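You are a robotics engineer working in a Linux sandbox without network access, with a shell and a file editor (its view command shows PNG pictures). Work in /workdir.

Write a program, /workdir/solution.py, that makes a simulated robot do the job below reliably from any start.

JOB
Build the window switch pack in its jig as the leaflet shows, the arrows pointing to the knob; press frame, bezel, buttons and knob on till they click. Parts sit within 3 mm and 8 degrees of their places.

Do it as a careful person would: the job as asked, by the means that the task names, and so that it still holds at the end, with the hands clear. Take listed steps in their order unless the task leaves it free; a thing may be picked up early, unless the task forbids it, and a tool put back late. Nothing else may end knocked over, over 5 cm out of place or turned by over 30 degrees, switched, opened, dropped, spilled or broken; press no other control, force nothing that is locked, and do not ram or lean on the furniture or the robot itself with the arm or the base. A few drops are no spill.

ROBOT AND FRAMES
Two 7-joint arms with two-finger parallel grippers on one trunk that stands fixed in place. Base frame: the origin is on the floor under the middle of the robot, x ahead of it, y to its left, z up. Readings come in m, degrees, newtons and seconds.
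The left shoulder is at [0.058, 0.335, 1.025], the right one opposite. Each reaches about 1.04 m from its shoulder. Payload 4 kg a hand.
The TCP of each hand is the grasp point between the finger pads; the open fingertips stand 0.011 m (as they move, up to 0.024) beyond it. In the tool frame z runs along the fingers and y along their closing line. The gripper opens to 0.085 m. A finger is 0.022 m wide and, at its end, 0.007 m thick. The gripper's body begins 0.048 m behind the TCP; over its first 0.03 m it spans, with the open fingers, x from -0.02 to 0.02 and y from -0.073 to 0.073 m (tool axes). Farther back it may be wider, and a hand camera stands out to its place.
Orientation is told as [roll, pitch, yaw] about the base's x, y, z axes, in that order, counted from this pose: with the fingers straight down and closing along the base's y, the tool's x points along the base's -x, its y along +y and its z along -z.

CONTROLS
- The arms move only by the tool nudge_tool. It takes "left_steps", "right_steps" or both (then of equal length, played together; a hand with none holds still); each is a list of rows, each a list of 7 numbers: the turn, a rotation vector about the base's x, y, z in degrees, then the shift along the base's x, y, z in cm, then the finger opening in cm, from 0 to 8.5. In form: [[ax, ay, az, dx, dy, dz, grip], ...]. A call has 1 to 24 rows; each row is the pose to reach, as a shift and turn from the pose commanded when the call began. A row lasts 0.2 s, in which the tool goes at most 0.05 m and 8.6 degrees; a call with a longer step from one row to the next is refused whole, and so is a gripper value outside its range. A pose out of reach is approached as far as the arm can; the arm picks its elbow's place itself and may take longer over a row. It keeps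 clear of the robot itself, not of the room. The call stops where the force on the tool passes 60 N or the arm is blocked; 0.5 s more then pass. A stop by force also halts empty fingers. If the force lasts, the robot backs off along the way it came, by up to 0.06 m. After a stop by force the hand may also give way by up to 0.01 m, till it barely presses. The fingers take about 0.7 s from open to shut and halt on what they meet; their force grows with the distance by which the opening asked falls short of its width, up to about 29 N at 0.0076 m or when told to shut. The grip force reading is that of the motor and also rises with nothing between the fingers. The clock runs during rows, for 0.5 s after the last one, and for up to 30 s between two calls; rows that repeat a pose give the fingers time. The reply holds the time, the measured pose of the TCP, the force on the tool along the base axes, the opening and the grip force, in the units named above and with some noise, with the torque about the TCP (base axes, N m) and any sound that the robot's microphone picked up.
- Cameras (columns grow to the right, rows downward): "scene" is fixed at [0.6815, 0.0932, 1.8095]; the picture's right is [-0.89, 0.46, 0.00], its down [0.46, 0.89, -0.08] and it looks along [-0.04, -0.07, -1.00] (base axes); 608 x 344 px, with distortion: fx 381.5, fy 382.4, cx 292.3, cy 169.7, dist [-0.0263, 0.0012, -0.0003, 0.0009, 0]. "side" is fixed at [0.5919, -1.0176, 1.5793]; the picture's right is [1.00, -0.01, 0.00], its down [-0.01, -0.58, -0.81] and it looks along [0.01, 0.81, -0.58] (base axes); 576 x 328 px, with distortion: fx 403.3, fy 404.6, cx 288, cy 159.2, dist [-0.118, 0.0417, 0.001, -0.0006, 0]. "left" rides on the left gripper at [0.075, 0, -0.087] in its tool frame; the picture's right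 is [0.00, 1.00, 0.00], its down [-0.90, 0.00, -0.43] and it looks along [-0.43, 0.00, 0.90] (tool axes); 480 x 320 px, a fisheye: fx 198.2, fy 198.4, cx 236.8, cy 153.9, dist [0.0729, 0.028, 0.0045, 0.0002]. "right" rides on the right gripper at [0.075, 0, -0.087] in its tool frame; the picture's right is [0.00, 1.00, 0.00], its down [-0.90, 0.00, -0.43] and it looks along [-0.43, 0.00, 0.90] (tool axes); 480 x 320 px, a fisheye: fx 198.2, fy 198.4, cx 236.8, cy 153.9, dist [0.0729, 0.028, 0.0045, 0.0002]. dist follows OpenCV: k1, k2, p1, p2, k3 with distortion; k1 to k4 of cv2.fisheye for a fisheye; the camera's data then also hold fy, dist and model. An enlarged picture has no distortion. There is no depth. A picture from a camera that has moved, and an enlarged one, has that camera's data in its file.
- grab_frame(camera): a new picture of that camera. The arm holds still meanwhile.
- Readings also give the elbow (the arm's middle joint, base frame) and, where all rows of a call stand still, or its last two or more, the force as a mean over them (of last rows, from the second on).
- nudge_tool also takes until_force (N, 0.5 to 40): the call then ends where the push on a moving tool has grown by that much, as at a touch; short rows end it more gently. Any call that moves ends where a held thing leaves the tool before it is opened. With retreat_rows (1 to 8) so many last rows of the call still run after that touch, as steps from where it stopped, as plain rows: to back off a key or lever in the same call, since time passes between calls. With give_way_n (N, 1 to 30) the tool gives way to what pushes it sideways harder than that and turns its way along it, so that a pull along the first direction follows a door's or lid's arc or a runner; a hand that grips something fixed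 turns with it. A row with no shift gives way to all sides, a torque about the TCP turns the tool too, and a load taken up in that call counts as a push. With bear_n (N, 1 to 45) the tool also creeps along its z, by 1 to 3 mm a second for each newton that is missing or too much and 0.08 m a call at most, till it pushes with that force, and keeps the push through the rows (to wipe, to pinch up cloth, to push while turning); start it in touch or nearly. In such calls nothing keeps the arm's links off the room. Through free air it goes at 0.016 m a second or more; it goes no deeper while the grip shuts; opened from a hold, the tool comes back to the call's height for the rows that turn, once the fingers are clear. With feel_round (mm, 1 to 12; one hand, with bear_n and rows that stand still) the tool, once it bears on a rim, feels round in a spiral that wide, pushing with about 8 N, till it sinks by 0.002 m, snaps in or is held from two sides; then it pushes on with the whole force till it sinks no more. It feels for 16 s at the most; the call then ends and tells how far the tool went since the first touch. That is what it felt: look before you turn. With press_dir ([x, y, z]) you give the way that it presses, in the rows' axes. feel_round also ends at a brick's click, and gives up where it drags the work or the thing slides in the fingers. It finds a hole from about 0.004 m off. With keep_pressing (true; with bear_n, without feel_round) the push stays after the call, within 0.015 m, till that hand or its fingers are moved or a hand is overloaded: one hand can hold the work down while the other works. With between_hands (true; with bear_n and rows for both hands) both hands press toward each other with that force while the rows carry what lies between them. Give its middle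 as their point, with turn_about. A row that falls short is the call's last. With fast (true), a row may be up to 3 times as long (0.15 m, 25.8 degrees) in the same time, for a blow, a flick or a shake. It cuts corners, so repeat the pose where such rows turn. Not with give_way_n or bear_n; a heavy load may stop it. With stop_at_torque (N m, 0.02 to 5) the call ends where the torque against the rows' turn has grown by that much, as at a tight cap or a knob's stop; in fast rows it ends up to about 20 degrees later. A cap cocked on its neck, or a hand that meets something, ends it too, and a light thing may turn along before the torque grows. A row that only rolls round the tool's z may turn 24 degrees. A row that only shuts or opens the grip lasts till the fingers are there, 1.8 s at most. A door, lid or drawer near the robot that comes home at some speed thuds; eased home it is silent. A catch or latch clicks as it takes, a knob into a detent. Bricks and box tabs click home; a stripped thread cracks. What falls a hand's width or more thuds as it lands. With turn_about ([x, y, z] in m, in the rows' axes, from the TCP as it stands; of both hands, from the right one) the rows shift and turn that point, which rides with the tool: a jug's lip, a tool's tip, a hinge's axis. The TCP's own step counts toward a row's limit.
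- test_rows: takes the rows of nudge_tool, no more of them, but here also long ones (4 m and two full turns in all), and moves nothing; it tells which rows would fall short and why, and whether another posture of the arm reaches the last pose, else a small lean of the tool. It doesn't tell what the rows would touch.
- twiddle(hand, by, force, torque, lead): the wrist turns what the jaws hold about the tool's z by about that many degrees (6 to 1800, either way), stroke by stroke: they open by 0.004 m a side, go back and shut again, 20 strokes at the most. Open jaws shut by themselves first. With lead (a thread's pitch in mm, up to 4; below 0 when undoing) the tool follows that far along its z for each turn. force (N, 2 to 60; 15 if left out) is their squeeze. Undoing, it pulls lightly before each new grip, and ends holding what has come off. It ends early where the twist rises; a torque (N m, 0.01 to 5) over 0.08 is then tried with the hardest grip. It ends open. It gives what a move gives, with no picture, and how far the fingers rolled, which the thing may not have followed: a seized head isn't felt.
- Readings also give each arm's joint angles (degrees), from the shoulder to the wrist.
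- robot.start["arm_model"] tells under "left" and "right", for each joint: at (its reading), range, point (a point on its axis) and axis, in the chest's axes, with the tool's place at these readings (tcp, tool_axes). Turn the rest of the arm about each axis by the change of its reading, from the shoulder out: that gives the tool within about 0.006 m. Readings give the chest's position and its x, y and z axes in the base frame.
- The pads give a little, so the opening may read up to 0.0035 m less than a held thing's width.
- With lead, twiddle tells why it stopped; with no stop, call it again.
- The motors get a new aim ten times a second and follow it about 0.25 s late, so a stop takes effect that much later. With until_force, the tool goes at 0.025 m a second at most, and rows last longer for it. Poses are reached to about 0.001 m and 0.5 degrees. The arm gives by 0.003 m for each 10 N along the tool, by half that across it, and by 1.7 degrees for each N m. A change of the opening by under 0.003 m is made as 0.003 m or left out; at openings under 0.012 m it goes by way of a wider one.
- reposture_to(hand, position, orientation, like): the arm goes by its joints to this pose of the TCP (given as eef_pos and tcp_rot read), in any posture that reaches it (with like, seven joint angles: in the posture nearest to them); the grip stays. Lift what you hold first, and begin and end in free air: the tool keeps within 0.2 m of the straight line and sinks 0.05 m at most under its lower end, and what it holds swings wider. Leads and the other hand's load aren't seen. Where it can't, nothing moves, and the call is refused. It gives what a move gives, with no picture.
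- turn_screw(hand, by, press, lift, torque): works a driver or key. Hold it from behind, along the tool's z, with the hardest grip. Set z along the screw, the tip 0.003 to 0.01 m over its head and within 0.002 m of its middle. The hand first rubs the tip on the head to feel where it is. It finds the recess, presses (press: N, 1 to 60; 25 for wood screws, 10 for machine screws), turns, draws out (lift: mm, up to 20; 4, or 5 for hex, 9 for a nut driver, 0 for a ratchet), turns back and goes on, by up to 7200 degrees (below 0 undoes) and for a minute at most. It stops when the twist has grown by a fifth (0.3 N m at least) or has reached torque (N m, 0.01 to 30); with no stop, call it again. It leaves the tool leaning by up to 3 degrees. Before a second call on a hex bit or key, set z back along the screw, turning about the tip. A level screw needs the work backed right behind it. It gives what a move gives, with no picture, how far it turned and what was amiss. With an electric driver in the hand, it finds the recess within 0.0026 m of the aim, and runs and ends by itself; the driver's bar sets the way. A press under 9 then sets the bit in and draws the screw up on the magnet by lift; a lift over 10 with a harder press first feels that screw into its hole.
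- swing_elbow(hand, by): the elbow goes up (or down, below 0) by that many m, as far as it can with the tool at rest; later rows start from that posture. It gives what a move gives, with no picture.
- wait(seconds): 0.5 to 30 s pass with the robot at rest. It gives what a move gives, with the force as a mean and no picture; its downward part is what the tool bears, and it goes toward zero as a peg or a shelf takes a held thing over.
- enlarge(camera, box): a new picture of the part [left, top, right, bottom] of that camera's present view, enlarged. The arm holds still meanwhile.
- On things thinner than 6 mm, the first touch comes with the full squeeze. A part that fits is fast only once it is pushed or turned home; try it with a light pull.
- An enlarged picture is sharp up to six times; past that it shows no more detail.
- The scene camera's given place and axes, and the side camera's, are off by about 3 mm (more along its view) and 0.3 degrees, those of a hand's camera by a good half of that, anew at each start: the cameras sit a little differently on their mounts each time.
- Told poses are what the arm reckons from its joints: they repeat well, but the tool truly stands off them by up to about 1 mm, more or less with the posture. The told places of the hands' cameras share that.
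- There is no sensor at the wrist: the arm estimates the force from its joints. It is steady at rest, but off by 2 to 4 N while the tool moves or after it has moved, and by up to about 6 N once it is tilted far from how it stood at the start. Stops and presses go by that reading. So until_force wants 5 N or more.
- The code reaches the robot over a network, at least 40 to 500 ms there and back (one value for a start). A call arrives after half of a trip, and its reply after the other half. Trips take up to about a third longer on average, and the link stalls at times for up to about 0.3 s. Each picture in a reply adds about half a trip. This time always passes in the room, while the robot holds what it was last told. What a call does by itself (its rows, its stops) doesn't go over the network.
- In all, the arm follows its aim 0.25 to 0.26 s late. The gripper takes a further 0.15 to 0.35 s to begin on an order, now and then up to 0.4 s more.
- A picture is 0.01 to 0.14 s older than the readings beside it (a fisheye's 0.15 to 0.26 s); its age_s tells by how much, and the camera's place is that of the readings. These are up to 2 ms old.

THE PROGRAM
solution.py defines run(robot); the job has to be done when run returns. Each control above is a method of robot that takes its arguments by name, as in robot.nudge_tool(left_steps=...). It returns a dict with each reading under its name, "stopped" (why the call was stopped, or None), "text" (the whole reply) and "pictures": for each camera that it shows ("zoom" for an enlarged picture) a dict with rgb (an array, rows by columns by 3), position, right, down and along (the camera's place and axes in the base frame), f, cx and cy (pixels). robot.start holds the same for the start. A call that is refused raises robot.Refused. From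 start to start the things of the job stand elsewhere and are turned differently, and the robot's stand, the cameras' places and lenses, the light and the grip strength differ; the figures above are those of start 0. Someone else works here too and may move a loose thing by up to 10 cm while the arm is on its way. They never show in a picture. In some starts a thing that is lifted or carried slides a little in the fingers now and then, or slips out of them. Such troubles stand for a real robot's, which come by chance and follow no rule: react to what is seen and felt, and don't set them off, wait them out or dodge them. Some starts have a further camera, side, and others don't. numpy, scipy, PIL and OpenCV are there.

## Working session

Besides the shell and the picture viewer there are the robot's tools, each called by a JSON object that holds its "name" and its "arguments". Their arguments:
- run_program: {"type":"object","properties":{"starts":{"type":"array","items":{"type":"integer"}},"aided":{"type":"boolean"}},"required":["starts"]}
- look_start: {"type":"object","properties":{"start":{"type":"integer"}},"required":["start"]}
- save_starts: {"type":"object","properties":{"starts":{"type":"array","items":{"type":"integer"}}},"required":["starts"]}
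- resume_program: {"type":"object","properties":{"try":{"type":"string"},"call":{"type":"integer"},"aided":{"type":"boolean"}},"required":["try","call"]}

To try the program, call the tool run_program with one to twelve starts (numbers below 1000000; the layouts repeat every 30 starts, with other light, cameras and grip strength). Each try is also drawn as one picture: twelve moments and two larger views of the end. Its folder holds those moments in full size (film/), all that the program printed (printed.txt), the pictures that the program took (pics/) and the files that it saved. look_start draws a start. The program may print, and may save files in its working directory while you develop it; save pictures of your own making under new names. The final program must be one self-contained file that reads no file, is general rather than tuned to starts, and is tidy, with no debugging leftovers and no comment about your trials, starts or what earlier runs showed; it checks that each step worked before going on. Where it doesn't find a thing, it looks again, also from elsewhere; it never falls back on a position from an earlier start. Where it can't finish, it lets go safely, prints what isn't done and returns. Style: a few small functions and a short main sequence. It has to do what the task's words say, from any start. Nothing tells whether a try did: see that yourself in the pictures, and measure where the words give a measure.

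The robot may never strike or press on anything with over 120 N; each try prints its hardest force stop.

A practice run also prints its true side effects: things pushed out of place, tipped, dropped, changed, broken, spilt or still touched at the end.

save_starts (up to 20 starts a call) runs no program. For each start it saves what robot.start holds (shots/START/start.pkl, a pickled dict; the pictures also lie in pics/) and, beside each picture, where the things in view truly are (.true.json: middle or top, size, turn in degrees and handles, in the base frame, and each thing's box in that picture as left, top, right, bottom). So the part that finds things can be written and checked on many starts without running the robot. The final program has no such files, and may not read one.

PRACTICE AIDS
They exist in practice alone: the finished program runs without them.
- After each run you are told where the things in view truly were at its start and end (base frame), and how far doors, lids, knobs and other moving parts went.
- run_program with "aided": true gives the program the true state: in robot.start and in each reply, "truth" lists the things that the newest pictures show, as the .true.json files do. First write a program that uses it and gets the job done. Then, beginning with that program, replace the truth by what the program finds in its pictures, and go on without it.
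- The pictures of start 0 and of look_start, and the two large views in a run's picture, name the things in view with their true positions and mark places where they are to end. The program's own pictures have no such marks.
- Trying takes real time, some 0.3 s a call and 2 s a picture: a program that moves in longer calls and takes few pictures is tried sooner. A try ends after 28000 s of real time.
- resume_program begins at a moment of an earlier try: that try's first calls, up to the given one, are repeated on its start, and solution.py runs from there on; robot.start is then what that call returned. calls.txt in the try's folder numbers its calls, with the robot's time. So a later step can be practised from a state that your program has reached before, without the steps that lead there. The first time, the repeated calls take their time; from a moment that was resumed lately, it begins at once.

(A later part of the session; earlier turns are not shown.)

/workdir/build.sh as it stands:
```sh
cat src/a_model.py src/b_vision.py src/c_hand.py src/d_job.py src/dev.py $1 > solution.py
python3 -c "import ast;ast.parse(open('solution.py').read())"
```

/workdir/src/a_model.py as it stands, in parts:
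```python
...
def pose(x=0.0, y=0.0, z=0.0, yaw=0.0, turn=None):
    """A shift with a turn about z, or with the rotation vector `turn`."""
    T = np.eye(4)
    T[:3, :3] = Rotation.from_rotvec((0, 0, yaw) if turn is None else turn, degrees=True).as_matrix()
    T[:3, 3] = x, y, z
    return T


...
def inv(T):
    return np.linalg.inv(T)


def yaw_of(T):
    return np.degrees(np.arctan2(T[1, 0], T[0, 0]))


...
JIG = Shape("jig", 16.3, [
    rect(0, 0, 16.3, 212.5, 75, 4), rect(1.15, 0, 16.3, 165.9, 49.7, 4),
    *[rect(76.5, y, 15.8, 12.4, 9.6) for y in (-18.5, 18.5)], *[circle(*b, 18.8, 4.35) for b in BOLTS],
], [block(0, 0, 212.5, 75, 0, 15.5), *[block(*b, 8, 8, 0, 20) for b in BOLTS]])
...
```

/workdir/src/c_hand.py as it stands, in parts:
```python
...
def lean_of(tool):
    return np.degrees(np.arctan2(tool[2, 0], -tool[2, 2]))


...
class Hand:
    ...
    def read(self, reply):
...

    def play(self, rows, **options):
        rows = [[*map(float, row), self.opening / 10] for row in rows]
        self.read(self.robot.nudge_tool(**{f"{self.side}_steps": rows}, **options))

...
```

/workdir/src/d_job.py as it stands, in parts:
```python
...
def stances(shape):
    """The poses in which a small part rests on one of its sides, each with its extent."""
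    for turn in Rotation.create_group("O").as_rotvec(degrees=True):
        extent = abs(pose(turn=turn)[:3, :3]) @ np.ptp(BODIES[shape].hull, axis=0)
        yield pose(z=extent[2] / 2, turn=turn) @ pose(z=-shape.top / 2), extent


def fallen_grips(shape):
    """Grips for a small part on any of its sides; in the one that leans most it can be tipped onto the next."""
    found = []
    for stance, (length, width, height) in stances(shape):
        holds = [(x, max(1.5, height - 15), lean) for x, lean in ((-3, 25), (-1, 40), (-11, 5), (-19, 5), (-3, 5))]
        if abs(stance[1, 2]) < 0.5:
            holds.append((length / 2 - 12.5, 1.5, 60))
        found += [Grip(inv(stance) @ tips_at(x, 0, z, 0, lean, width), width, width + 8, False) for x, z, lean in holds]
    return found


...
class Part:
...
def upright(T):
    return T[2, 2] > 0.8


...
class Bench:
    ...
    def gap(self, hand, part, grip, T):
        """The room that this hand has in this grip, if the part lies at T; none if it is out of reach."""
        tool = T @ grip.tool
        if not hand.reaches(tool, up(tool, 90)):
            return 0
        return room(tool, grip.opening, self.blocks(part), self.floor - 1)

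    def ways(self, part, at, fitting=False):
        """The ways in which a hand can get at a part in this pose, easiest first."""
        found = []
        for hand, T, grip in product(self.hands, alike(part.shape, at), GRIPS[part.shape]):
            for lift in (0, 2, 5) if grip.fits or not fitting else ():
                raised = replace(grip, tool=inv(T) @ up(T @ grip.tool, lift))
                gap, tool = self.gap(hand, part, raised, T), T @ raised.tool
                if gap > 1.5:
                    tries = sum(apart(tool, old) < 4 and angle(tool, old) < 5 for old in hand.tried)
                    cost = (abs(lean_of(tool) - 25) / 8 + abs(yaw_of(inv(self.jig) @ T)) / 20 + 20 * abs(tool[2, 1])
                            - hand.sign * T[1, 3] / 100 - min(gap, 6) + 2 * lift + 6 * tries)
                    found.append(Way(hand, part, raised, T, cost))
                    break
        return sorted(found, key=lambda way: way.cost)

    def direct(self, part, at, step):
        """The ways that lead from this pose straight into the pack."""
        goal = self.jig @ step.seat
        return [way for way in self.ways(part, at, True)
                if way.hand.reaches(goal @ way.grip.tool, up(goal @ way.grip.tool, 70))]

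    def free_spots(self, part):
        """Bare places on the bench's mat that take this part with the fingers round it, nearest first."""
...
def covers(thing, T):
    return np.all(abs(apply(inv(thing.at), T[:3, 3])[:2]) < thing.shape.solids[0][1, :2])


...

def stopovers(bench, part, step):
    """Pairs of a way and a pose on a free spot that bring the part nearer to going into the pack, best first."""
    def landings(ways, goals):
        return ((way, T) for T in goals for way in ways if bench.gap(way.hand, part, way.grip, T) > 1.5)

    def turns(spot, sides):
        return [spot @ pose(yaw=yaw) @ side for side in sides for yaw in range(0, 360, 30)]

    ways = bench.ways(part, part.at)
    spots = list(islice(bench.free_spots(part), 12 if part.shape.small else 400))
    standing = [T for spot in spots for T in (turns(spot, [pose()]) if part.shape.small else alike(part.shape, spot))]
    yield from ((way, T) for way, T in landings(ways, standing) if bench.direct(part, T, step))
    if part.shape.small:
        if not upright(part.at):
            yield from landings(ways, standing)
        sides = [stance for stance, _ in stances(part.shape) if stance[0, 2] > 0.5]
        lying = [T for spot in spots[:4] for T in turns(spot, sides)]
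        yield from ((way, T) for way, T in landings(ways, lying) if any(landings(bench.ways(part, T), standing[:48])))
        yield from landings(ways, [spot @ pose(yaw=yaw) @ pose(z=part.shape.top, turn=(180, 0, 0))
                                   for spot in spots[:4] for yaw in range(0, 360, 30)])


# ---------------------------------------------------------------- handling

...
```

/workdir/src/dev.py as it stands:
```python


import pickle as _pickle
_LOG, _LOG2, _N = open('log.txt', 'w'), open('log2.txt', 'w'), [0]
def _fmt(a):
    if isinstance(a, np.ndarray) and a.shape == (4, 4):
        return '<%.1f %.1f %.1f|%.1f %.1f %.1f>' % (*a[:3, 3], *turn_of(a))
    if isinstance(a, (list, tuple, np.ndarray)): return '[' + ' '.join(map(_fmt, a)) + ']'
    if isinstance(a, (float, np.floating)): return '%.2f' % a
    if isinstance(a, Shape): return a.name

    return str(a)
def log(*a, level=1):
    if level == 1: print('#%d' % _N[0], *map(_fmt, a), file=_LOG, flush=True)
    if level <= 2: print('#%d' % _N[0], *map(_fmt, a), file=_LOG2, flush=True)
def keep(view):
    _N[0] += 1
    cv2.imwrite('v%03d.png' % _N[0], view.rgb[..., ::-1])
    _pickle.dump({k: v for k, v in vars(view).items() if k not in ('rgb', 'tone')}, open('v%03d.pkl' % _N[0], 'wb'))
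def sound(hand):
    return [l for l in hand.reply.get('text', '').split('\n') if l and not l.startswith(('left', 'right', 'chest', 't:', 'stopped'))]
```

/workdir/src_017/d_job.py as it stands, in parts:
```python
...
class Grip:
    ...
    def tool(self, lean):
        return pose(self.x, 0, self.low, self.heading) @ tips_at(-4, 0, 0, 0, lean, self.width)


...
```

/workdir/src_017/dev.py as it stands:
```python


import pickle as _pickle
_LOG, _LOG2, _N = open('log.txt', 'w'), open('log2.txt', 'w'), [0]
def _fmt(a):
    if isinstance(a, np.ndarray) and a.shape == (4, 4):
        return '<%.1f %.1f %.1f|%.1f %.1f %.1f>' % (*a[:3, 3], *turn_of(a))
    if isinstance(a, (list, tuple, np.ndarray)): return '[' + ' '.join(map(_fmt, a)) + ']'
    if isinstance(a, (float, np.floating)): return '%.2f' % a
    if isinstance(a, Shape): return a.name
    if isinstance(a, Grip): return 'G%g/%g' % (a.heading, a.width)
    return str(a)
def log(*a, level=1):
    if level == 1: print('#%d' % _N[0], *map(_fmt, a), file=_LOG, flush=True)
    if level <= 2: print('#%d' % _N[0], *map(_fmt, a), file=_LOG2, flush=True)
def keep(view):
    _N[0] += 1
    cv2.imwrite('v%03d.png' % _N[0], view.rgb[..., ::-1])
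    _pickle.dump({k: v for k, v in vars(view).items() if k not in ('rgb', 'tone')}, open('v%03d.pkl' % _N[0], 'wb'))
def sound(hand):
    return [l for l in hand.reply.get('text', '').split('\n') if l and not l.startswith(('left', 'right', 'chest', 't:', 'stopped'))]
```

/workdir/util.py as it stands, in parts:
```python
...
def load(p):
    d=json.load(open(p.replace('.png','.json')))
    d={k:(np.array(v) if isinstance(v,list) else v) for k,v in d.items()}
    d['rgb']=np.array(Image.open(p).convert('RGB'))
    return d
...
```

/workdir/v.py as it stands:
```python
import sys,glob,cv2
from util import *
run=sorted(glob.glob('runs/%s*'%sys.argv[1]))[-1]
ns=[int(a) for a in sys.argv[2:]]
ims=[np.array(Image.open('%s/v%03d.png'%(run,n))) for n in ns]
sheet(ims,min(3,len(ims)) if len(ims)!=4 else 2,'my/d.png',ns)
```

```bash
cd /workdir && python3 - <<'E'
p='src/d_job.py'; s=open(p).read()
i=s.index("def stopovers("); j=s.index("# ---------------------------------------------------------------- handling")
s=s[:i]+'''def landings(bench, ways, spots, sides):
    """Pairs of a way and a pose in which it can set its part down on a spot, on one of these sides; easiest first."""
    for spot in spots:
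        pairs = [(way, spot @ side) for way, side in product(ways, sides)]
        for way, T in sorted(pairs, key=lambda pair: pair[0].cost + pair[0].hand.strain(pair[1] @ pair[0].grip.tool)):
            if bench.gap(way.hand, way.part, way.grip, T) > 1.5:
                yield way, T


def stopovers(bench, part, step):
    """The landings that bring a part nearer to going into the pack, the most useful first."""
    shape, ways = part.shape, bench.ways(part, part.at)
    spots = list(islice(bench.free_spots(part), 10 if shape.small else 400))
    standing = [pose(yaw=yaw) for yaw in range(0, 360, 30 if shape.small else shape.repeat)]
    yield from ((way, T) for way, T in landings(bench, ways, spots, standing) if bench.direct(part, T, step))
    if not upright(part.at) or covers(Part(JIG, bench.jig), part.at):
        yield from landings(bench, ways, spots, standing)
    if shape.small:
        lying = [turn @ stance for turn in standing for stance, _ in stances(shape) if stance[0, 2] > 0.5]
        for way, T in islice(landings(bench, ways, spots, lying), 60):
            if any(landings(bench, bench.ways(part, T), spots[:3], standing)):
                yield way, T
        yield from landings(bench, ways, spots, [turn @ pose(z=shape.top, turn=(180, 0, 0)) for turn in standing])


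'''+s[j:]
s=s.replace("((-3, 25), (-1, 40), (-11, 5), (-19, 5), (-3, 5))]","((-3, 25), (-2, 32), (-1, 40), (-11, 5), (-19, 5), (-3, 5))]")
s=s.replace('''                    cost = (abs(lean_of(tool) - 25) / 8 + abs(yaw_of(inv(self.jig) @ T)) / 20 + 20 * abs(tool[2, 1])
                            - hand.sign * T[1, 3] / 100 - min(gap, 6) + 2 * lift + 6 * tries)
''','''                    twist = abs(yaw_of(inv(self.jig) @ T)) if upright(T) else 0
                    cost = hand.strain(tool) + twist / 20 - min(gap, 6) + 2 * lift + 6 * tries
''')
open(p,'w').write(s)
p='src/c_hand.py'; s=open(p).read()
s=s.replace('''    def play(self''','''    def strain(self, T):
        """How awkward a pose is: leaning far, slanting, turned far round, or over on the other hand's side."""
        return (abs(lean_of(T) - 25) / 8 + 20 * abs(T[2, 1]) + max(0, abs(yaw_of(T)) - 90) / 10
                - self.sign * T[1, 3] / 100)

    def play(self''')
open(p,'w').write(s)
E
timeout 550 python3 t2.py 1; sh build.sh src/hook.py
```

```text
<714.3 40.8 719.4|-0.0 0.0 -90.2> [[rack <563.1 279.0 719.4|0.0 0.0 84.7>] [knob <579.9 -257.7 719.4|-0.0 0.0 -0.0>] [green button <652.5 -255.8 719.4|-0.0 0.0 57.9>] [red button <590.1 -142.5 719.4|-0.0 -0.0 -76.2>] [window button <609.6 58.7 719.4|0.0 0.0 -115.9>] [window button <624.5 15.2 719.4|-0.0 -0.0 -90.6>] [window button <559.7 22.7 719.4|-0.0 0.0 -75.9>] [window button <554.0 -55.8 719.4|-0.0 0.0 -76.0>]]
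-- pusher [791.34 -200.89 723.94] [-0.32 -0.95 0.00]
    right 9.00 pick 71.51 60.00 put -90.21 -30.00 [620.00 -100.00 719.44] [0.00 0.00 1.00] 0.22
   direct 0.09
-- window button [748.02 -108.03 728.94] [-0.29 -0.96 -0.00]
    right 22.00 pick 73.26 60.00 put -60.21 -30.00 [620.00 -100.00 719.44] [0.00 0.00 1.00] 0.08
   direct 0.01
-- knob [644.81 -177.93 735.44] [-0.00 0.00 -1.00]
    right 21.80 pick -130.57 -30.00 put -30.21 60.00 [573.09 -195.97 730.34] [0.86 -0.50 0.00] 0.37
    right 21.80 pick -30.21 -30.00 put -30.21 60.00 [580.00 -200.00 719.44] [0.00 0.00 1.00] 0.12
   direct 0.03
-- green button [735.09 -131.75 719.44] [0.00 -0.00 1.00]
   direct 0.01
-- pusher [790.03 134.87 719.44] [0.00 -0.00 1.00]
   direct 0.09
-- window button [611.99 -203.61 740.44] [0.00 0.00 -1.00]
    right 19.00 pick 79.17 -30.00 put -30.21 60.00 [570.93 -194.72 730.44] [0.86 -0.50 0.00] 0.23
    right 19.00 pick -30.21 -30.00 put -30.21 60.00 [580.00 -200.00 719.44] [0.00 0.00 1.00] 0.06
   direct 0.00
-- knob [568.79 81.98 730.34] [0.17 -0.99 0.00]
    left 21.80 pick -80.39 -30.00 put -90.21 60.00 [560.00 80.00 719.44] [0.00 0.00 1.00] 0.31
   direct 0.10
-- green button [701.97 240.20 728.94] [-0.25 0.97 -0.00]
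    left 22.00 pick -75.75 60.00 put 89.79 -30.00 [600.00 160.00 719.44] [0.00 0.00 1.00] 0.14
   direct 0.02
-- pusher [747.84 -205.61 723.94] [-0.91 -0.42 -0.00]
    right 9.00 pick 25.07 60.00 put -90.21 -30.00 [620.00 -100.00 719.44] [0.00 0.00 1.00] 0.23
   direct 0.09
-- window button [753.76 -194.36 728.94] [-0.49 0.87 -0.00]
    right 22.00 pick -60.64 60.00 put -60.21 -30.00 [620.00 -100.00 719.44] [0.00 0.00 1.00] 0.07
   direct 0.01
-- knob [765.34 233.80 730.34] [-0.18 -0.98 0.00]
    left 16.00 pick -10.11 25.00 put -60.21 25.00 [606.94 163.97 730.34] [-0.87 -0.50 0.00] 0.27
    left 21.80 pick 29.79 60.00 put 89.79 -30.00 [600.00 160.00 719.44] [0.00 0.00 1.00] 0.24
   direct 0.09
-- green button [604.85 -304.07 730.44] [0.61 0.79 0.00]
    right 19.00 pick 52.46 -30.00 put -30.21 60.00 [580.00 -200.00 719.44] [0.00 0.00 1.00] 0.09
   direct 0.00
-- pusher [770.23 -133.76 723.94] [-0.98 0.22 0.00]
    right 9.00 pick -12.52 60.00 put -90.21 -30.00 [620.00 -100.00 719.44] [0.00 0.00 1.00] 0.31
   direct 0.09
-- window button [724.40 256.33 728.94] [-0.89 -0.46 -0.00]
    left 22.00 pick 27.66 60.00 put 89.79 -30.00 [600.00 160.00 719.44] [0.00 0.00 1.00] 0.07
   direct 0.01
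```

{"name": "run_program", "arguments": {"starts": [102,103,104,105,106,107]}}

```text
start 102: the program ran to its end; ended at 1633 s after 926 calls; force stops 0; side effects: none; picture: runs/019_start102/film.png
truly, at the start (base frame, m): black base shell middle [0.811, 0.184, 0.734], turned -94.0 degrees; green circuit board middle [0.734, 0.292, 0.74], turned -94.0 degrees; grey keypad middle [0.654, 0.298, 0.737], turned -94.0 degrees; white guide frame middle [0.704, -0.179, 0.741], turned -81.0 degrees; silver bezel middle [0.815, -0.14, 0.726], turned -92.0 degrees; red lock button middle [0.59, -0.158, 0.73], turned -116.0 degrees; green unlock button middle [0.559, -0.11, 0.73], turned -89.0 degrees; black window button middle [0.626, 0.084, 0.73], turned -119.0 degrees; black window button middle [0.637, 0.024, 0.73], turned -101.0 degrees; black window button middle [0.578, -0.032, 0.73], turned -108.0 degrees; black window button middle [0.539, -0.036, 0.73], turned -81.0 degrees; round mirror knob middle [0.54, -0.237, 0.728], turned -66.0 degrees; pusher holder middle [0.55, 0.15, 0.726], turned -87.0 degrees; board rest middle [0.694, 0.296, 0.727], turned -94.0 degrees; red plug middle [0.555, -0.372, 0.726], turned 0.0 degrees
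truly, at the end (base frame, m): black base shell middle [0.715, 0.038, 0.744], turned -90.0 degrees; green circuit board middle [0.714, 0.043, 0.752], turned -90.0 degrees; grey keypad middle [0.715, 0.065, 0.751], turned -91.0 degrees; yellow pusher middle [0.726, 0.103, 0.767], turned -84.0 degrees; yellow pusher middle [0.726, 0.065, 0.767], turned -67.0 degrees; yellow pusher middle [0.703, 0.102, 0.767], turned -84.0 degrees; yellow pusher middle [0.666, 0.142, 0.724], turned -146.0 degrees; yellow pusher middle [0.703, 0.065, 0.767], turned -85.0 degrees; yellow pusher middle [0.554, 0.075, 0.736], turned -88.0 degrees; white guide frame middle [0.715, 0.045, 0.761], turned -90.0 degrees; silver bezel middle [0.815, -0.14, 0.726], turned -92.0 degrees; red lock button middle [0.59, -0.158, 0.73], turned -116.0 degrees; green unlock button middle [0.559, -0.11, 0.73], turned -89.0 degrees; black window button middle [0.626, 0.084, 0.73], turned -118.0 degrees; black window button middle [0.637, 0.024, 0.73], turned -101.0 degrees; black window button middle [0.578, -0.032, 0.73], turned -108.0 degrees
Not done: pusher, pusher, bezel, green button, red button, window button, window button, window button, window button, knob (the fingers don't get down beside the pusher)

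start 103: the program ran to its end; ended at 989 s after 679 calls; force stops 0; side effects: none; picture: runs/019_start103/film.png
truly, at the start (base frame, m): black base shell middle [0.814, 0.235, 0.734], turned -99.0 degrees; green circuit board middle [0.724, 0.254, 0.74], turned -87.0 degrees; grey keypad middle [0.644, 0.25, 0.737], turned -87.0 degrees; yellow pusher middle [0.565, 0.262, 0.736], turned -91.0 degrees; yellow pusher middle [0.564, 0.232, 0.736], turned -91.0 degrees; yellow pusher middle [0.564, 0.202, 0.736], turned -91.0 degrees; yellow pusher middle [0.563, 0.172, 0.736], turned -91.0 degrees; yellow pusher middle [0.563, 0.142, 0.736], turned -91.0 degrees; yellow pusher middle [0.562, 0.112, 0.736], turned -91.0 degrees; white guide frame middle [0.687, -0.205, 0.741], turned -101.0 degrees; silver bezel middle [0.824, -0.083, 0.726], turned -86.0 degrees; red lock button middle [0.61, -0.13, 0.73], turned -56.0 degrees; green unlock button middle [0.54, -0.08, 0.73], turned -100.0 degrees; black window button middle [0.645, 0.021, 0.73], turned -77.0 degrees; black window button middle [0.568, -0.02, 0.73], turned -88.0 degrees; black window button middle [0.715, -0.086, 0.73], turned -107.0 degrees
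truly, at the end (base frame, m): black base shell middle [0.715, 0.038, 0.744], turned -90.0 degrees; green circuit board middle [0.716, 0.044, 0.752], turned -90.0 degrees; grey keypad middle [0.715, 0.065, 0.751], turned -90.0 degrees; yellow pusher middle [0.727, 0.103, 0.767], turned -92.0 degrees; yellow pusher middle [0.704, 0.103, 0.767], turned -91.0 degrees; yellow pusher middle [0.727, 0.065, 0.767], turned -92.0 degrees; yellow pusher middle [0.595, 0.162, 0.725], turned -30.0 degrees; yellow pusher middle [0.704, 0.065, 0.767], turned -91.0 degrees; yellow pusher middle [0.727, 0.027, 0.767], turned -91.0 degrees; white guide frame middle [0.715, 0.045, 0.761], turned -90.0 degrees; silver bezel middle [0.824, -0.083, 0.726], turned -86.0 degrees; red lock button middle [0.61, -0.13, 0.73], turned -56.0 degrees; green unlock button middle [0.54, -0.08, 0.73], turned -100.0 degrees; black window button middle [0.645, 0.021, 0.73], turned -77.0 degrees; black window button middle [0.568, -0.02, 0.73], turned -88.0 degrees; black window button middle [0.715, -0.086, 0.73], turned -107.0 degrees
Not done: pusher, bezel, green button, red button, window button, window button, window button, window button, knob (the fingers don't get down beside the pusher)

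start 104: the program ran to its end; ended at 496 s after 332 calls; force stops 0; side effects: none; picture: runs/019_start104/film.png
truly, at the start (base frame, m): black base shell middle [0.826, 0.245, 0.734], turned -90.0 degrees; green circuit board middle [0.742, 0.258, 0.74], turned -105.0 degrees; grey keypad middle [0.665, 0.28, 0.737], turned -105.0 degrees; yellow pusher middle [0.549, 0.312, 0.736], turned -91.0 degrees; yellow pusher middle [0.548, 0.282, 0.736], turned -91.0 degrees; yellow pusher middle [0.548, 0.252, 0.736], turned -91.0 degrees; yellow pusher middle [0.547, 0.222, 0.736], turned -91.0 degrees; yellow pusher middle [0.546, 0.192, 0.736], turned -91.0 degrees; yellow pusher middle [0.546, 0.162, 0.736], turned -91.0 degrees; white guide frame middle [0.694, -0.2, 0.741], turned -101.0 degrees; silver bezel middle [0.814, -0.138, 0.726], turned -83.0 degrees; red lock button middle [0.542, -0.017, 0.73], turned -43.0 degrees; green unlock button middle [0.602, -0.224, 0.73], turned -119.0 degrees; black window button middle [0.608, 0.105, 0.73], turned -88.0 degrees; black window button middle [0.653, 0.132, 0.73], turned -52.0 degrees; black window button middle [0.655, -0.057, 0.73], turned -115.0 degrees
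truly, at the end (base frame, m): black base shell middle [0.715, 0.038, 0.744], turned -90.0 degrees; green circuit board middle [0.742, 0.258, 0.74], turned -105.0 degrees; grey keypad middle [0.665, 0.28, 0.737], turned -105.0 degrees; yellow pusher middle [0.548, 0.282, 0.736], turned -91.0 degrees; yellow pusher middle [0.548, 0.252, 0.736], turned -91.0 degrees; yellow pusher middle [0.547, 0.222, 0.736], turned -91.0 degrees; yellow pusher middle [0.546, 0.192, 0.736], turned -91.0 degrees; yellow pusher middle [0.546, 0.162, 0.736], turned -91.0 degrees; white guide frame middle [0.694, -0.2, 0.741], turned -101.0 degrees; silver bezel middle [0.814, -0.138, 0.726], turned -83.0 degrees; red lock button middle [0.542, -0.017, 0.73], turned -43.0 degrees; green unlock button middle [0.602, -0.224, 0.73], turned -119.0 degrees; black window button middle [0.608, 0.105, 0.73], turned -88.0 degrees; black window button middle [0.653, 0.132, 0.73], turned -52.0 degrees; black window button middle [0.655, -0.057, 0.73], turned -115.0 degrees; black window button middle [0.562, 0.028, 0.73], turned -82.0 degrees
Not done: circuit board, keypad, guide frame, pusher, pusher, pusher, pusher, pusher, pusher, bezel, green button, red button, window button, window button, window button, window button, knob (there is no way to get at the circuit board)

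start 105: the program ran to its end; ended at 1073 s after 744 calls; force stops 0; side effects: none; picture: runs/019_start105/film.png
truly, at the start (base frame, m): black base shell middle [0.861, 0.147, 0.734], turned -84.0 degrees; green circuit board middle [0.75, 0.275, 0.74], turned -91.0 degrees; grey keypad middle [0.67, 0.277, 0.737], turned -91.0 degrees; yellow pusher middle [0.545, 0.331, 0.736], turned -83.0 degrees; yellow pusher middle [0.548, 0.302, 0.736], turned -83.0 degrees; yellow pusher middle [0.551, 0.272, 0.736], turned -83.0 degrees; yellow pusher middle [0.555, 0.242, 0.736], turned -83.0 degrees; yellow pusher middle [0.558, 0.212, 0.736], turned -83.0 degrees; yellow pusher middle [0.562, 0.182, 0.736], turned -83.0 degrees; white guide frame middle [0.702, -0.176, 0.741], turned -102.0 degrees; silver bezel middle [0.797, -0.183, 0.726], turned -96.0 degrees; red lock button middle [0.547, -0.123, 0.73], turned -98.0 degrees; green unlock button middle [0.56, -0.233, 0.73], turned -110.0 degrees; black window button middle [0.619, 0.102, 0.73], turned -126.0 degrees; black window button middle [0.643, 0.035, 0.73], turned -63.0 degrees; black window button middle [0.62, -0.031, 0.73], turned -73.0 degrees
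truly, at the end (base frame, m): black base shell middle [0.715, 0.038, 0.744], turned -90.0 degrees; green circuit board middle [0.715, 0.043, 0.752], turned -90.0 degrees; grey keypad middle [0.715, 0.065, 0.751], turned -90.0 degrees; yellow pusher middle [0.727, 0.103, 0.767], turned -60.0 degrees; yellow pusher middle [0.704, 0.103, 0.767], turned -79.0 degrees; yellow pusher middle [0.727, 0.065, 0.767], turned -79.0 degrees; yellow pusher middle [0.704, 0.065, 0.767], turned -77.0 degrees; yellow pusher middle [0.727, 0.027, 0.767], turned -79.0 degrees; yellow pusher middle [0.703, 0.027, 0.767], turned -74.0 degrees; white guide frame middle [0.715, 0.045, 0.761], turned -90.0 degrees; silver bezel middle [0.73, -0.16, 0.726], turned -90.0 degrees; red lock button middle [0.547, -0.123, 0.73], turned -98.0 degrees; green unlock button middle [0.56, -0.233, 0.73], turned -110.0 degrees; black window button middle [0.619, 0.102, 0.73], turned -126.0 degrees; black window button middle [0.643, 0.035, 0.73], turned -63.0 degrees; black window button middle [0.62, -0.031, 0.73], turned -73.0 degrees
Not done: bezel, green button, red button, window button, window button, window button, window button, knob (the bezel is no longer where it was)

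start 106: the program ran to its end; ended at 940 s after 734 calls; force stops 0; side effects: none; picture: runs/019_start106/film.png
truly, at the start (base frame, m): black base shell middle [0.843, 0.221, 0.734], turned -96.0 degrees; green circuit board middle [0.73, 0.249, 0.74], turned -95.0 degrees; grey keypad middle [0.65, 0.257, 0.737], turned -95.0 degrees; yellow pusher middle [0.555, 0.298, 0.736], turned -86.0 degrees; yellow pusher middle [0.557, 0.268, 0.736], turned -86.0 degrees; yellow pusher middle [0.558, 0.238, 0.736], turned -86.0 degrees; white guide frame middle [0.696, -0.221, 0.741], turned -77.0 degrees; silver bezel middle [0.839, -0.198, 0.726], turned -104.0 degrees; red lock button middle [0.582, -0.137, 0.73], turned -95.0 degrees; green unlock button middle [0.703, -0.109, 0.73], turned -78.0 degrees; black window button middle [0.562, 0.011, 0.73], turned -71.0 degrees; black window button middle [0.561, 0.083, 0.73], turned -74.0 degrees; black window button middle [0.579, -0.042, 0.73], turned -94.0 degrees; black window button middle [0.62, -0.015, 0.73], turned -85.0 degrees; round mirror knob middle [0.596, -0.292, 0.728], turned -104.0 degrees; pusher holder middle [0.559, 0.223, 0.726], turned -86.0 degrees
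truly, at the end (base frame, m): black base shell middle [0.715, 0.038, 0.744], turned -90.0 degrees; green circuit board middle [0.715, 0.043, 0.752], turned -90.0 degrees; grey keypad middle [0.715, 0.064, 0.751], turned -91.0 degrees; yellow pusher middle [0.727, 0.103, 0.767], turned -85.0 degrees; yellow pusher middle [0.62, 0.041, 0.724], turned -25.0 degrees; yellow pusher middle [0.704, 0.103, 0.767], turned -83.0 degrees; yellow pusher middle [0.726, 0.065, 0.767], turned -83.0 degrees; yellow pusher middle [0.704, 0.065, 0.767], turned -84.0 degrees; yellow pusher middle [0.659, 0.074, 0.725], turned -139.0 degrees; white guide frame middle [0.715, 0.045, 0.761], turned -90.0 degrees; silver bezel middle [0.839, -0.198, 0.726], turned -104.0 degrees; red lock button middle [0.582, -0.137, 0.73], turned -95.0 degrees; green unlock button middle [0.703, -0.109, 0.73], turned -78.0 degrees; black window button middle [0.562, 0.011, 0.73], turned -71.0 degrees; black window button middle [0.561, 0.083, 0.73], turned -74.0 degrees; black window button middle [0.579, -0.042, 0.73], turned -94.0 degrees
Not done: pusher, pusher, bezel, green button, red button, window button, window button, window button, window button, knob (the jaws don't hold the pusher)

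start 107: the program ran to its end; ended at 935 s after 701 calls; force stops 0; side effects: none; picture: runs/019_start107/film.png
truly, at the start (base frame, m): black base shell middle [0.836, 0.135, 0.734], turned -70.0 degrees; green circuit board middle [0.727, 0.225, 0.74], turned -86.0 degrees; grey keypad middle [0.647, 0.22, 0.737], turned -86.0 degrees; yellow pusher middle [0.58, 0.318, 0.736], turned -91.0 degrees; yellow pusher middle [0.579, 0.288, 0.736], turned -91.0 degrees; yellow pusher middle [0.578, 0.258, 0.736], turned -91.0 degrees; yellow pusher middle [0.578, 0.228, 0.736], turned -91.0 degrees; yellow pusher middle [0.577, 0.198, 0.736], turned -91.0 degrees; yellow pusher middle [0.576, 0.168, 0.736], turned -91.0 degrees; white guide frame middle [0.706, -0.183, 0.741], turned -98.0 degrees; silver bezel middle [0.861, -0.137, 0.726], turned -88.0 degrees; red lock button middle [0.609, -0.124, 0.73], turned -94.0 degrees; green unlock button middle [0.599, -0.2, 0.73], turned -106.0 degrees; black window button middle [0.643, 0.121, 0.73], turned -106.0 degrees; black window button middle [0.572, 0.114, 0.73], turned -69.0 degrees; black window button middle [0.547, 0.032, 0.73], turned -94.0 degrees
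truly, at the end (base frame, m): black base shell middle [0.715, 0.038, 0.744], turned -90.0 degrees; green circuit board middle [0.715, 0.043, 0.752], turned -90.0 degrees; grey keypad middle [0.715, 0.064, 0.751], turned -90.0 degrees; yellow pusher middle [0.727, 0.103, 0.767], turned -94.0 degrees; yellow pusher middle [0.605, 0.316, 0.724], turned -35.0 degrees; yellow pusher middle [0.704, 0.103, 0.767], turned -94.0 degrees; yellow pusher middle [0.624, 0.231, 0.729], turned 95.0 degrees; yellow pusher middle [0.577, 0.198, 0.736], turned -92.0 degrees; yellow pusher middle [0.576, 0.169, 0.736], turned -91.0 degrees; white guide frame middle [0.715, 0.045, 0.761], turned -90.0 degrees; silver bezel middle [0.861, -0.137, 0.726], turned -88.0 degrees; red lock button middle [0.609, -0.124, 0.73], turned -94.0 degrees; green unlock button middle [0.599, -0.2, 0.73], turned -106.0 degrees; black window button middle [0.643, 0.121, 0.73], turned -106.0 degrees; black window button middle [0.572, 0.114, 0.73], turned -69.0 degrees; black window button middle [0.547, 0.032, 0.73], turned -94.0 degrees
Not done: pusher, pusher, pusher, pusher, bezel, green button, red button, window button, window button, window button, window button, knob (there is no way to get at the pusher)
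```

```bash
cd /workdir; cat > lg.sh <<'E'
# lg.sh RUN START FROMVIEW N
awk -v a=$3 '{n=substr($1,2)+0; if(n>=a) print}' runs/$1_start$2/log.txt | sed -e 's/; the commanded.*//' -e 's/-0\.0\([ |>]\)/0\1/g' -e 's/ 0\.0\([ |>]\)/ 0\1/g' | grep -v ' sight ' | head -${4:-30} | cut -c1-190
E
echo 104; sh lg.sh 019 104 11 18; echo 105; grep -n "shift" runs/019_start105/log.txt | tail -2 | cut -c1-150;  tail -12 runs/019_start105/log.txt | cut -c1-170; for s in 102 103 106 107; do echo $s; n=$(grep -m1 DROPPED runs/019_start$s/log.txt | awk '{print substr($1,2)}'); sh lg.sh 019 $s $n 200 | grep -E "exam|shift|down|grip|TROUBLE|move" | head -16; done
```

```text
104
#11 mount 5 [-1.83 0.37 4.03 0.07 0.08 0.04] <715.0 40.2 720.0|0 0 -90.2>
#12 survey []
#12 == 0 shell
#14 locate shell left [[<-1.2 -0.6 0|0 0 0.1> 0.90] [<36.9 -0.5 0|0 0 0.2> 0.62]]
#14 down <822.1 252.7 752.0|175.7 -0.2 39.0> 25.00 [-0.30 0.07 0.17] 638.81 [-0.80 1.30 0.10]
#14 grip 9.60 9.90 40.10
#15 locate shell left [[<-0.4 -0.9 0.4|-0.7 0.1 0.1> 0.86] [<-25.6 1.6 1.0|-0.5 1.2 0.1> 0.62]]
#15 put <0.1 0.5 0.2|-0.1 0.1 0.2> [0.10 0.50 0.90] True
#17 locate shell left [[<-0.3 0.3 0.3|0.4 0.1 0.1> 0.86] [<37.9 0.9 0.8|3.1 1.2 0.1> 0.60]]
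#17 == 1 circuit board
#18 TROUBLE there is no way to get at the circuit board
#18 == 1 circuit board
#20 locate circuit board left []
#23 examined circuit board 2 <743.4 257.9 719.4|0 0 -105.6> <741.8 257.9 734.3|0.1 0 -105.4> [-0.00 0.00 1.00] 0.99
#24 TROUBLE there is no way to get at the circuit board
#24 == 1 circuit board
#26 locate circuit board left []
#29 examined circuit board 2 <743.4 257.9 719.4|0 0 -105.6> <741.8 257.8 734.4|0.2 0 -105.4> [-0.00 0.00 1.00] 0.94
105
117:#75 shift right <798.1 -183.0 719.9|-0.0 0.0 -95.8> [0.00 -0.00 1.00] <730.0 -160.0 719.9|0.0 0.0 -89.8> [0.00 0.00 1.00]
#127 examined bezel 3 <730.9 -161.0 719.9|-0.0 -0.0 -89.4> <732.5 -160.3 717.6|0.2 -0.3 -89.5> [0.00 0.01 1.00] 0.76
#128 sight right <-1.5 2.3 -0.7|-0.1 -0.1 -0.3> 0.69
#129 locate bezel right []
#129 TROUBLE the bezel is no longer where it was
#129 == 10 bezel
#130 sight right <-0.7 1.2 -1.0|-0.1 0.0 -0.2> 0.71
#131 locate bezel right []
#135 examined bezel 3 <730.9 -161.0 719.9|-0.0 -0.0 -89.5> <732.5 -160.4 717.8|0.3 -0.5 -89.5> [0.00 0.01 1.00] 0.82
#136 sight right <-1.5 2.3 -1.1|-0.1 -0.1 -0.3> 0.71
#137 locate bezel right []
#137 TROUBLE the bezel is no longer where it was
#137 END 10
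102
#39 down <544.1 194.8 766.8|175.7 0 39.0> 25.00 [0.32 0.15 -0.46] 381.73 [0.20 -0.20 1.10]
#39 grip 9 8.60 35.90
#39 TROUBLE DROPPED ON PURPOSE pusher
#44 examined pusher 2 <645.0 177.5 719.6|0.0 0 0.0> <641.1 176.1 747.3|-159.6 -81.6 -0.7> [0.01 -0.01 -1.00] 1.00
#46 down <545.4 164.9 766.8|175.7 0 39.0> 25.00 [0.06 0.11 0.34] 394.96 [-0.10 -0.60 1.00]
#46 grip 9 8.60 35.90
#51 down <637.3 176.9 764.8|174.3 -8.9 38.6> 25.00 [0.40 -0.31 -0.74] 471.49 [0.10 -1.30 0.10]
#51 grip 9 8.60 36.20
#56 down <546.8 134.8 766.8|175.7 0 39.0> 25.00 [-0.02 0.01 0.04] 410.04 [0.60 -1.80 0.40]
#56 grip 9 8.60 36.10
#56 TROUBLE DROPPED ON PURPOSE pusher
#61 examined pusher 2 <663.0 146.0 719.6|0.0 0 0.0> <661.8 152.1 735.3|155.8 53.4 -2.9> [-0.12 0.24 -0.96] 0.60
#63 examined pusher 2 <864.0 -313.0 719.6|0.0 0 0.0> <861.8 -316.3 733.5|44.3 -152.9 -19.7> [0.25 0.32 -0.91] 0.43
#65 examined pusher 2 <864.0 -356.5 719.6|0.0 0 0.0> <865.2 -353.7 726.3|-18.1 -81.9 55.8> [0.68 -0.71 0.18] 0.47
#67 examined pusher 2 <840.0 -305.5 719.6|0.0 0 0.0> <850.0 -315.9 717.2|7.3 18.2 135.8> [0.00 0.26 0.96] 0.41
#76 examined pusher 2 <748.5 519.5 719.6|0.0 0 0.0> <769.0 517.1 752.7|66.7 167.0 0> [-0.00 0.00 -1.00] 0.38
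103
#49 down <559.1 171.7 766.7|175.7 0 39.0> 25.00 [0.32 -0.26 -0.34] 405.88 [3.10 1.20 -0.70]
#49 grip 9 9.20 32.00
#49 TROUBLE DROPPED ON PURPOSE pusher
#54 examined pusher 2 <592.5 156.5 719.6|0.0 0 0.0> <602.3 173.7 725.0|41.2 -84.4 53.5> [0.99 -0.14 0.01] 0.99
#56 down <558.9 141.9 766.7|-175.7 0 -39.0> 25.00 [0.08 0.60 0.36] 418.59 [2.00 0.70 -1.90]
#56 grip 9 8.90 32.10
#61 down <558.3 111.7 766.7|-175.7 0 -39.0> 25.00 [-0.09 0.23 0.76] 432.82 [0.70 1.90 -0.70]
#61 grip 9 8.90 31.70
#65 shift left <589.1 150.6 725.3|-91.1 -52.9 -90.1> [1.00 0.00 -0.01] <640.0 140.0 719.6|0.0 0 89.9> [0.00 0.00 1.00]
#65 down <603.1 175.1 745.6|61.8 -106.4 36.1> 60.64 [-85.27 148.84 168.29] 695.35 [2.80 1.50 0.90]
#65 TROUBLE the fingers don't get down beside the pusher
#70 examined pusher 2 <592.5 156.5 719.6|0.0 0 0.0> <588.8 150.4 725.1|-95.0 -8.2 -54.1> [0.64 -0.77 -0.01] 0.96
#71 shift left <588.8 150.4 725.1|-91.3 -52.6 -90.4> [1.00 0.00 -0.01] <620.0 120.0 719.6|0.0 0 89.9> [0.00 0.00 1.00]
#71 down <602.9 174.8 745.5|61.5 -106.6 35.9> 60.58 [-85.52 137.20 185.79] 696.34 [1.30 1.60 -1.60]
#71 TROUBLE the fingers don't get down beside the pusher
#76 examined pusher 2 <592.5 156.5 719.6|0.0 0 0.0> <588.7 150.9 725.7|-94.5 -3.2 -49.6> [0.56 -0.83 -0.01] 0.98
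106
#39 down <551.9 268.3 766.8|175.7 0 39.0> 25.00 [0.30 -0.36 -0.25] 369.86 [0.30 0.90 -0.50]
#39 grip 9 9.00 31.80
#39 TROUBLE DROPPED ON PURPOSE pusher
#44 examined pusher 2 <583.5 113.0 719.7|0.0 0 0.0> <605.6 110.4 725.0|-23.9 -87.0 13.8> [0.91 -0.41 0.00] 0.77
#46 down <554.0 238.6 766.8|175.7 0 39.0> 25.00 [-0.28 -0.12 0.36] 378.35 [0.70 1.50 -1.10]
#46 grip 9 9.30 32.00
#52 down <555.7 208.5 766.8|-175.7 0 -39.0> 25.00 [0.30 -0.05 -0.34] 388.76 [0.40 -0.80 -1.20]
#52 grip 9 9.00 31.80
#57 down <557.5 178.6 766.8|-175.7 0 -39.0> 25.00 [-0.15 -0.38 -0.14] 401.09 [0.90 0.70 0.50]
#57 grip 9 9.00 31.70
#62 down <559.5 148.7 766.8|175.7 0 39.0> 25.00 [-0.05 -0.25 -0.75] 415.43 [1.30 -1.10 -0.70]
#62 grip 9 9.00 31.50
#62 TROUBLE DROPPED ON PURPOSE pusher
#67 examined pusher 2 <658.5 74.0 719.7|0.0 0 0.0> <662.7 67.5 722.5|-33.1 -71.1 -49.9> [0.96 0.08 0.25] 0.51
#69 examined pusher 2 <583.5 113.0 719.7|0.0 0 0.0> <578.7 113.2 725.2|-123.8 18.3 -125.3> [0.98 -0.18 0.00] 0.92
#70 shift left <579.1 113.4 725.0|5.1 89.9 -5.1> [-1.00 -0.00 -0.00] <613.4 51.6 724.2|47.0 80.8 -47.0> [-1.00 0.00 -0.00]
107
#49 down <574.7 288.3 766.6|175.7 0 39.0> 25.00 [-0.09 -0.36 0.47] 390.08 [1.00 1.80 0.70]
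#49 grip 9 8.80 39.00
#49 TROUBLE DROPPED ON PURPOSE pusher
#54 examined pusher 2 <601.5 312.5 719.5|0.0 0 0.0> <596.1 304.5 725.8|-98.4 -19.7 -72.7> [0.86 -0.51 -0.02] 0.99
#56 down <573.6 258.1 766.6|175.7 0 39.0> 25.00 [-0.61 -0.26 -0.23] 393.74 [-0.20 0.20 1.90]
#56 grip 9 8.80 38.80
#61 down <573.1 228.3 766.6|175.7 0 39.0> 25.00 [0.34 -0.14 -0.53] 400.03 [0.10 1.20 0.70]
#61 grip 9 8.80 38.80
#61    move left [722.54 64.55 845.00] [-97.34 105.85 -0.20] 0.00 {} stopped in row 3 (left hand): the held thing left the tool
#61 TROUBLE a part slipped out of the left hand
#66 examined pusher 2 <603.0 314.0 719.5|0.0 0 0.0> <596.8 307.5 732.9|-145.3 -42.8 -58.0> [0.71 -0.09 -0.70] 0.77
#68 down <572.2 197.9 766.6|175.7 0 39.0> 25.00 [-17.25 4.64 17.98] 408.31 [1.20 0.50 1.70]
#68 TROUBLE the fingers don't get down beside the pusher
#73 examined pusher 2 <607.5 320.0 719.5|0.0 0 0.0> <595.8 306.5 733.0|-116.5 18.7 -41.2> [0.36 -0.84 -0.40] 0.67
#75 examined pusher 2 <615.0 230.0 719.5|0.0 0 0.0> <636.2 232.2 734.3|-3.2 -112.9 18.0> [0.89 -0.25 -0.38] 0.98
#77 down <571.4 168.1 766.6|175.7 0 39.0> 25.00 [-8.56 -0.33 7.37] 418.47 [-0.40 2.00 1.90]
```

```bash
cd /workdir && grep -E "^#(6[4-5]) " runs/019_start103/log2.txt | cut -c1-250 | head -20; echo; grep -E "^#(6[3-8]) " runs/019_start107/log2.txt | grep -v search| cut -c1-200 | head -24; python3 - <<'E'
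import pickle
s=pickle.load(open('/workdir/shots/4/start.pkl','rb'))
m=s['arm_model']['left']
for k,v in m.items(): print(k,v)
E
python3 v.py 019_start105 128 129 131 125 126 127
```

```text
#64 locate pusher left [[<-0.1 0.2 0.1|0.0 -0.0 -0.0> 1.00]]
#64 == 9 pusher
#64    move left [689.84 26.36 845.00] [-0.24 0.44 -0.40] 17.50 {} None
#64    move left [450.00 450.00 980.00] [-0.20 0.20 -0.30] 17.50 {} None
#65 shift left <589.1 150.6 725.3|-91.1 -52.9 -90.1> [1.00 0.00 -0.01] <640.0 140.0 719.6|0.0 0.0 89.9> [0.00 0.00 1.00]
#65    move left [603.07 175.06 845.00] [-83.17 149.64 72.80] 17.50 {} None
#65    move left [603.07 175.06 785.61] [-83.97 148.94 130.29] 17.50 {} None
#65    move left [603.07 175.06 769.61] [-84.77 149.64 145.49] 17.50 {} None
#65    move left [603.07 175.06 745.61] [-85.27 148.84 168.29] 17.50 {'until_force': 8} None
#65 down <603.1 175.1 745.6|61.8 -106.4 36.1> 60.64 [-85.27 148.84 168.29] 695.35 [2.80 1.50 0.90]
#65 TROUBLE the fingers don't get down beside the pusher
#65 == 9 pusher
#65    move left [603.07 175.06 775.61] [-85.17 149.54 168.89] 25.60 {} None
#65    move left [586.04 204.97 845.00] [-67.94 118.63 134.40] 25.60 {} None
#65    move left [666.73 26.24 845.00] [-54.03 95.16 107.30] 25.60 {} None
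#65    move left [666.73 26.24 838.91] [-43.33 75.96 85.89] 25.60 {} None

#63 locate pusher left []
#63    move left [687.98 64.41 845.00] [-0.28 -0.61 0.10] 8.00 {} None
#63    move left [450.00 450.00 980.00] [-0.90 0.00 -0.80] 8.00 {} None
#64    move left [602.20 408.62 845.00] [-83.70 23.28 74.30] 85.10 {} None
#64    move left [602.20 408.62 834.69] [-83.60 22.08 84.41] 85.10 {} None
#65    move left [542.79 241.00 845.00] [-67.09 18.10 67.20] 85.10 {} None
#65    move left [542.79 241.00 834.69] [-53.69 14.40 54.01] 85.10 {} None
#66 examined pusher 2 <603.0 314.0 719.5|0.0 0.0 0.0> <596.8 307.5 732.9|-145.3 -42.8 -58.0> [0.71 -0.09 -0.70] 0.77
#66    move left [721.61 64.96 868.01] [-43.51 11.74 42.19] 18.50 {} None
#67 sight left <0.8 0.0 1.2|-0.0 -0.0 -0.3> 0.89
#67    move left [572.45 199.12 845.00] [-34.75 9.78 35.50] 18.50 {} None
#67    move left [572.45 199.12 806.62] [-27.85 7.38 27.58] 18.50 {} None
#68 locate pusher left [[<1.3 -0.3 0.0|-0.0 -0.0 -0.0> 1.00]]
#68    move left [572.15 197.86 790.62] [-22.35 5.84 21.98] 18.50 {} None
#68    move left [572.15 197.86 766.62] [-17.25 4.64 17.98] 18.50 {'until_force': 8} None
#68 down <572.2 197.9 766.6|175.7 0.0 39.0> 25.00 [-17.25 4.64 17.98] 408.31 [1.20 0.50 1.70]
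#68 TROUBLE the fingers don't get down beside the pusher
#68 == 6 pusher
#68    move left [572.15 197.86 796.62] [-17.85 4.84 17.58] 26.20 {} None
#68    move left [568.58 198.83 845.00] [-13.78 3.67 14.60] 26.20 {} None
#68    move left [688.00 64.46 845.00] [-11.10 2.64 10.50] 26.20 {} None
#68    move left [688.00 64.46 838.89] [-9.10 2.64 9.11] 26.20 {} None
at [-8.59, 21.9, -30.41, 85.31, 11.21, 75.91, 157.26]
range [[-175.0, 175.0], [-126.0, 126.0], [-175.0, 175.0], [2.0, 145.0], [-175.0, 175.0], [-117.0, 117.0], [-175.0, 175.0]]
point [[0.06, 0.33, -0.1284], [0.0592, 0.3353, 0.0], [0.1358, 0.3533, 0.1952], [0.2113, 0.3592, 0.3916], [0.3955, 0.2751, 0.3418], [0.4902, 0.2352, 0.3159], [0.4899, 0.2351, 0.1484]]
axis [[0.0, 0.0, -1.0], [-0.1494, 0.9888, 0.0], [0.3688, 0.0557, 0.9278], [0.3355, 0.9229, -0.1888], [0.8941, -0.375, -0.2447], [0.3867, 0.9222, -0.0004], [-0.0013, 0.0001, -1.0]]
slides [False, False, False, False, False, False, False]
tcp [0.4897, 0.2351, 0.0064]
tool_axes [[-1.0, 0.0001, 0.0013], [0.0001, 1.0, 0.0001], [-0.0013, 0.0001, -1.0]]
```

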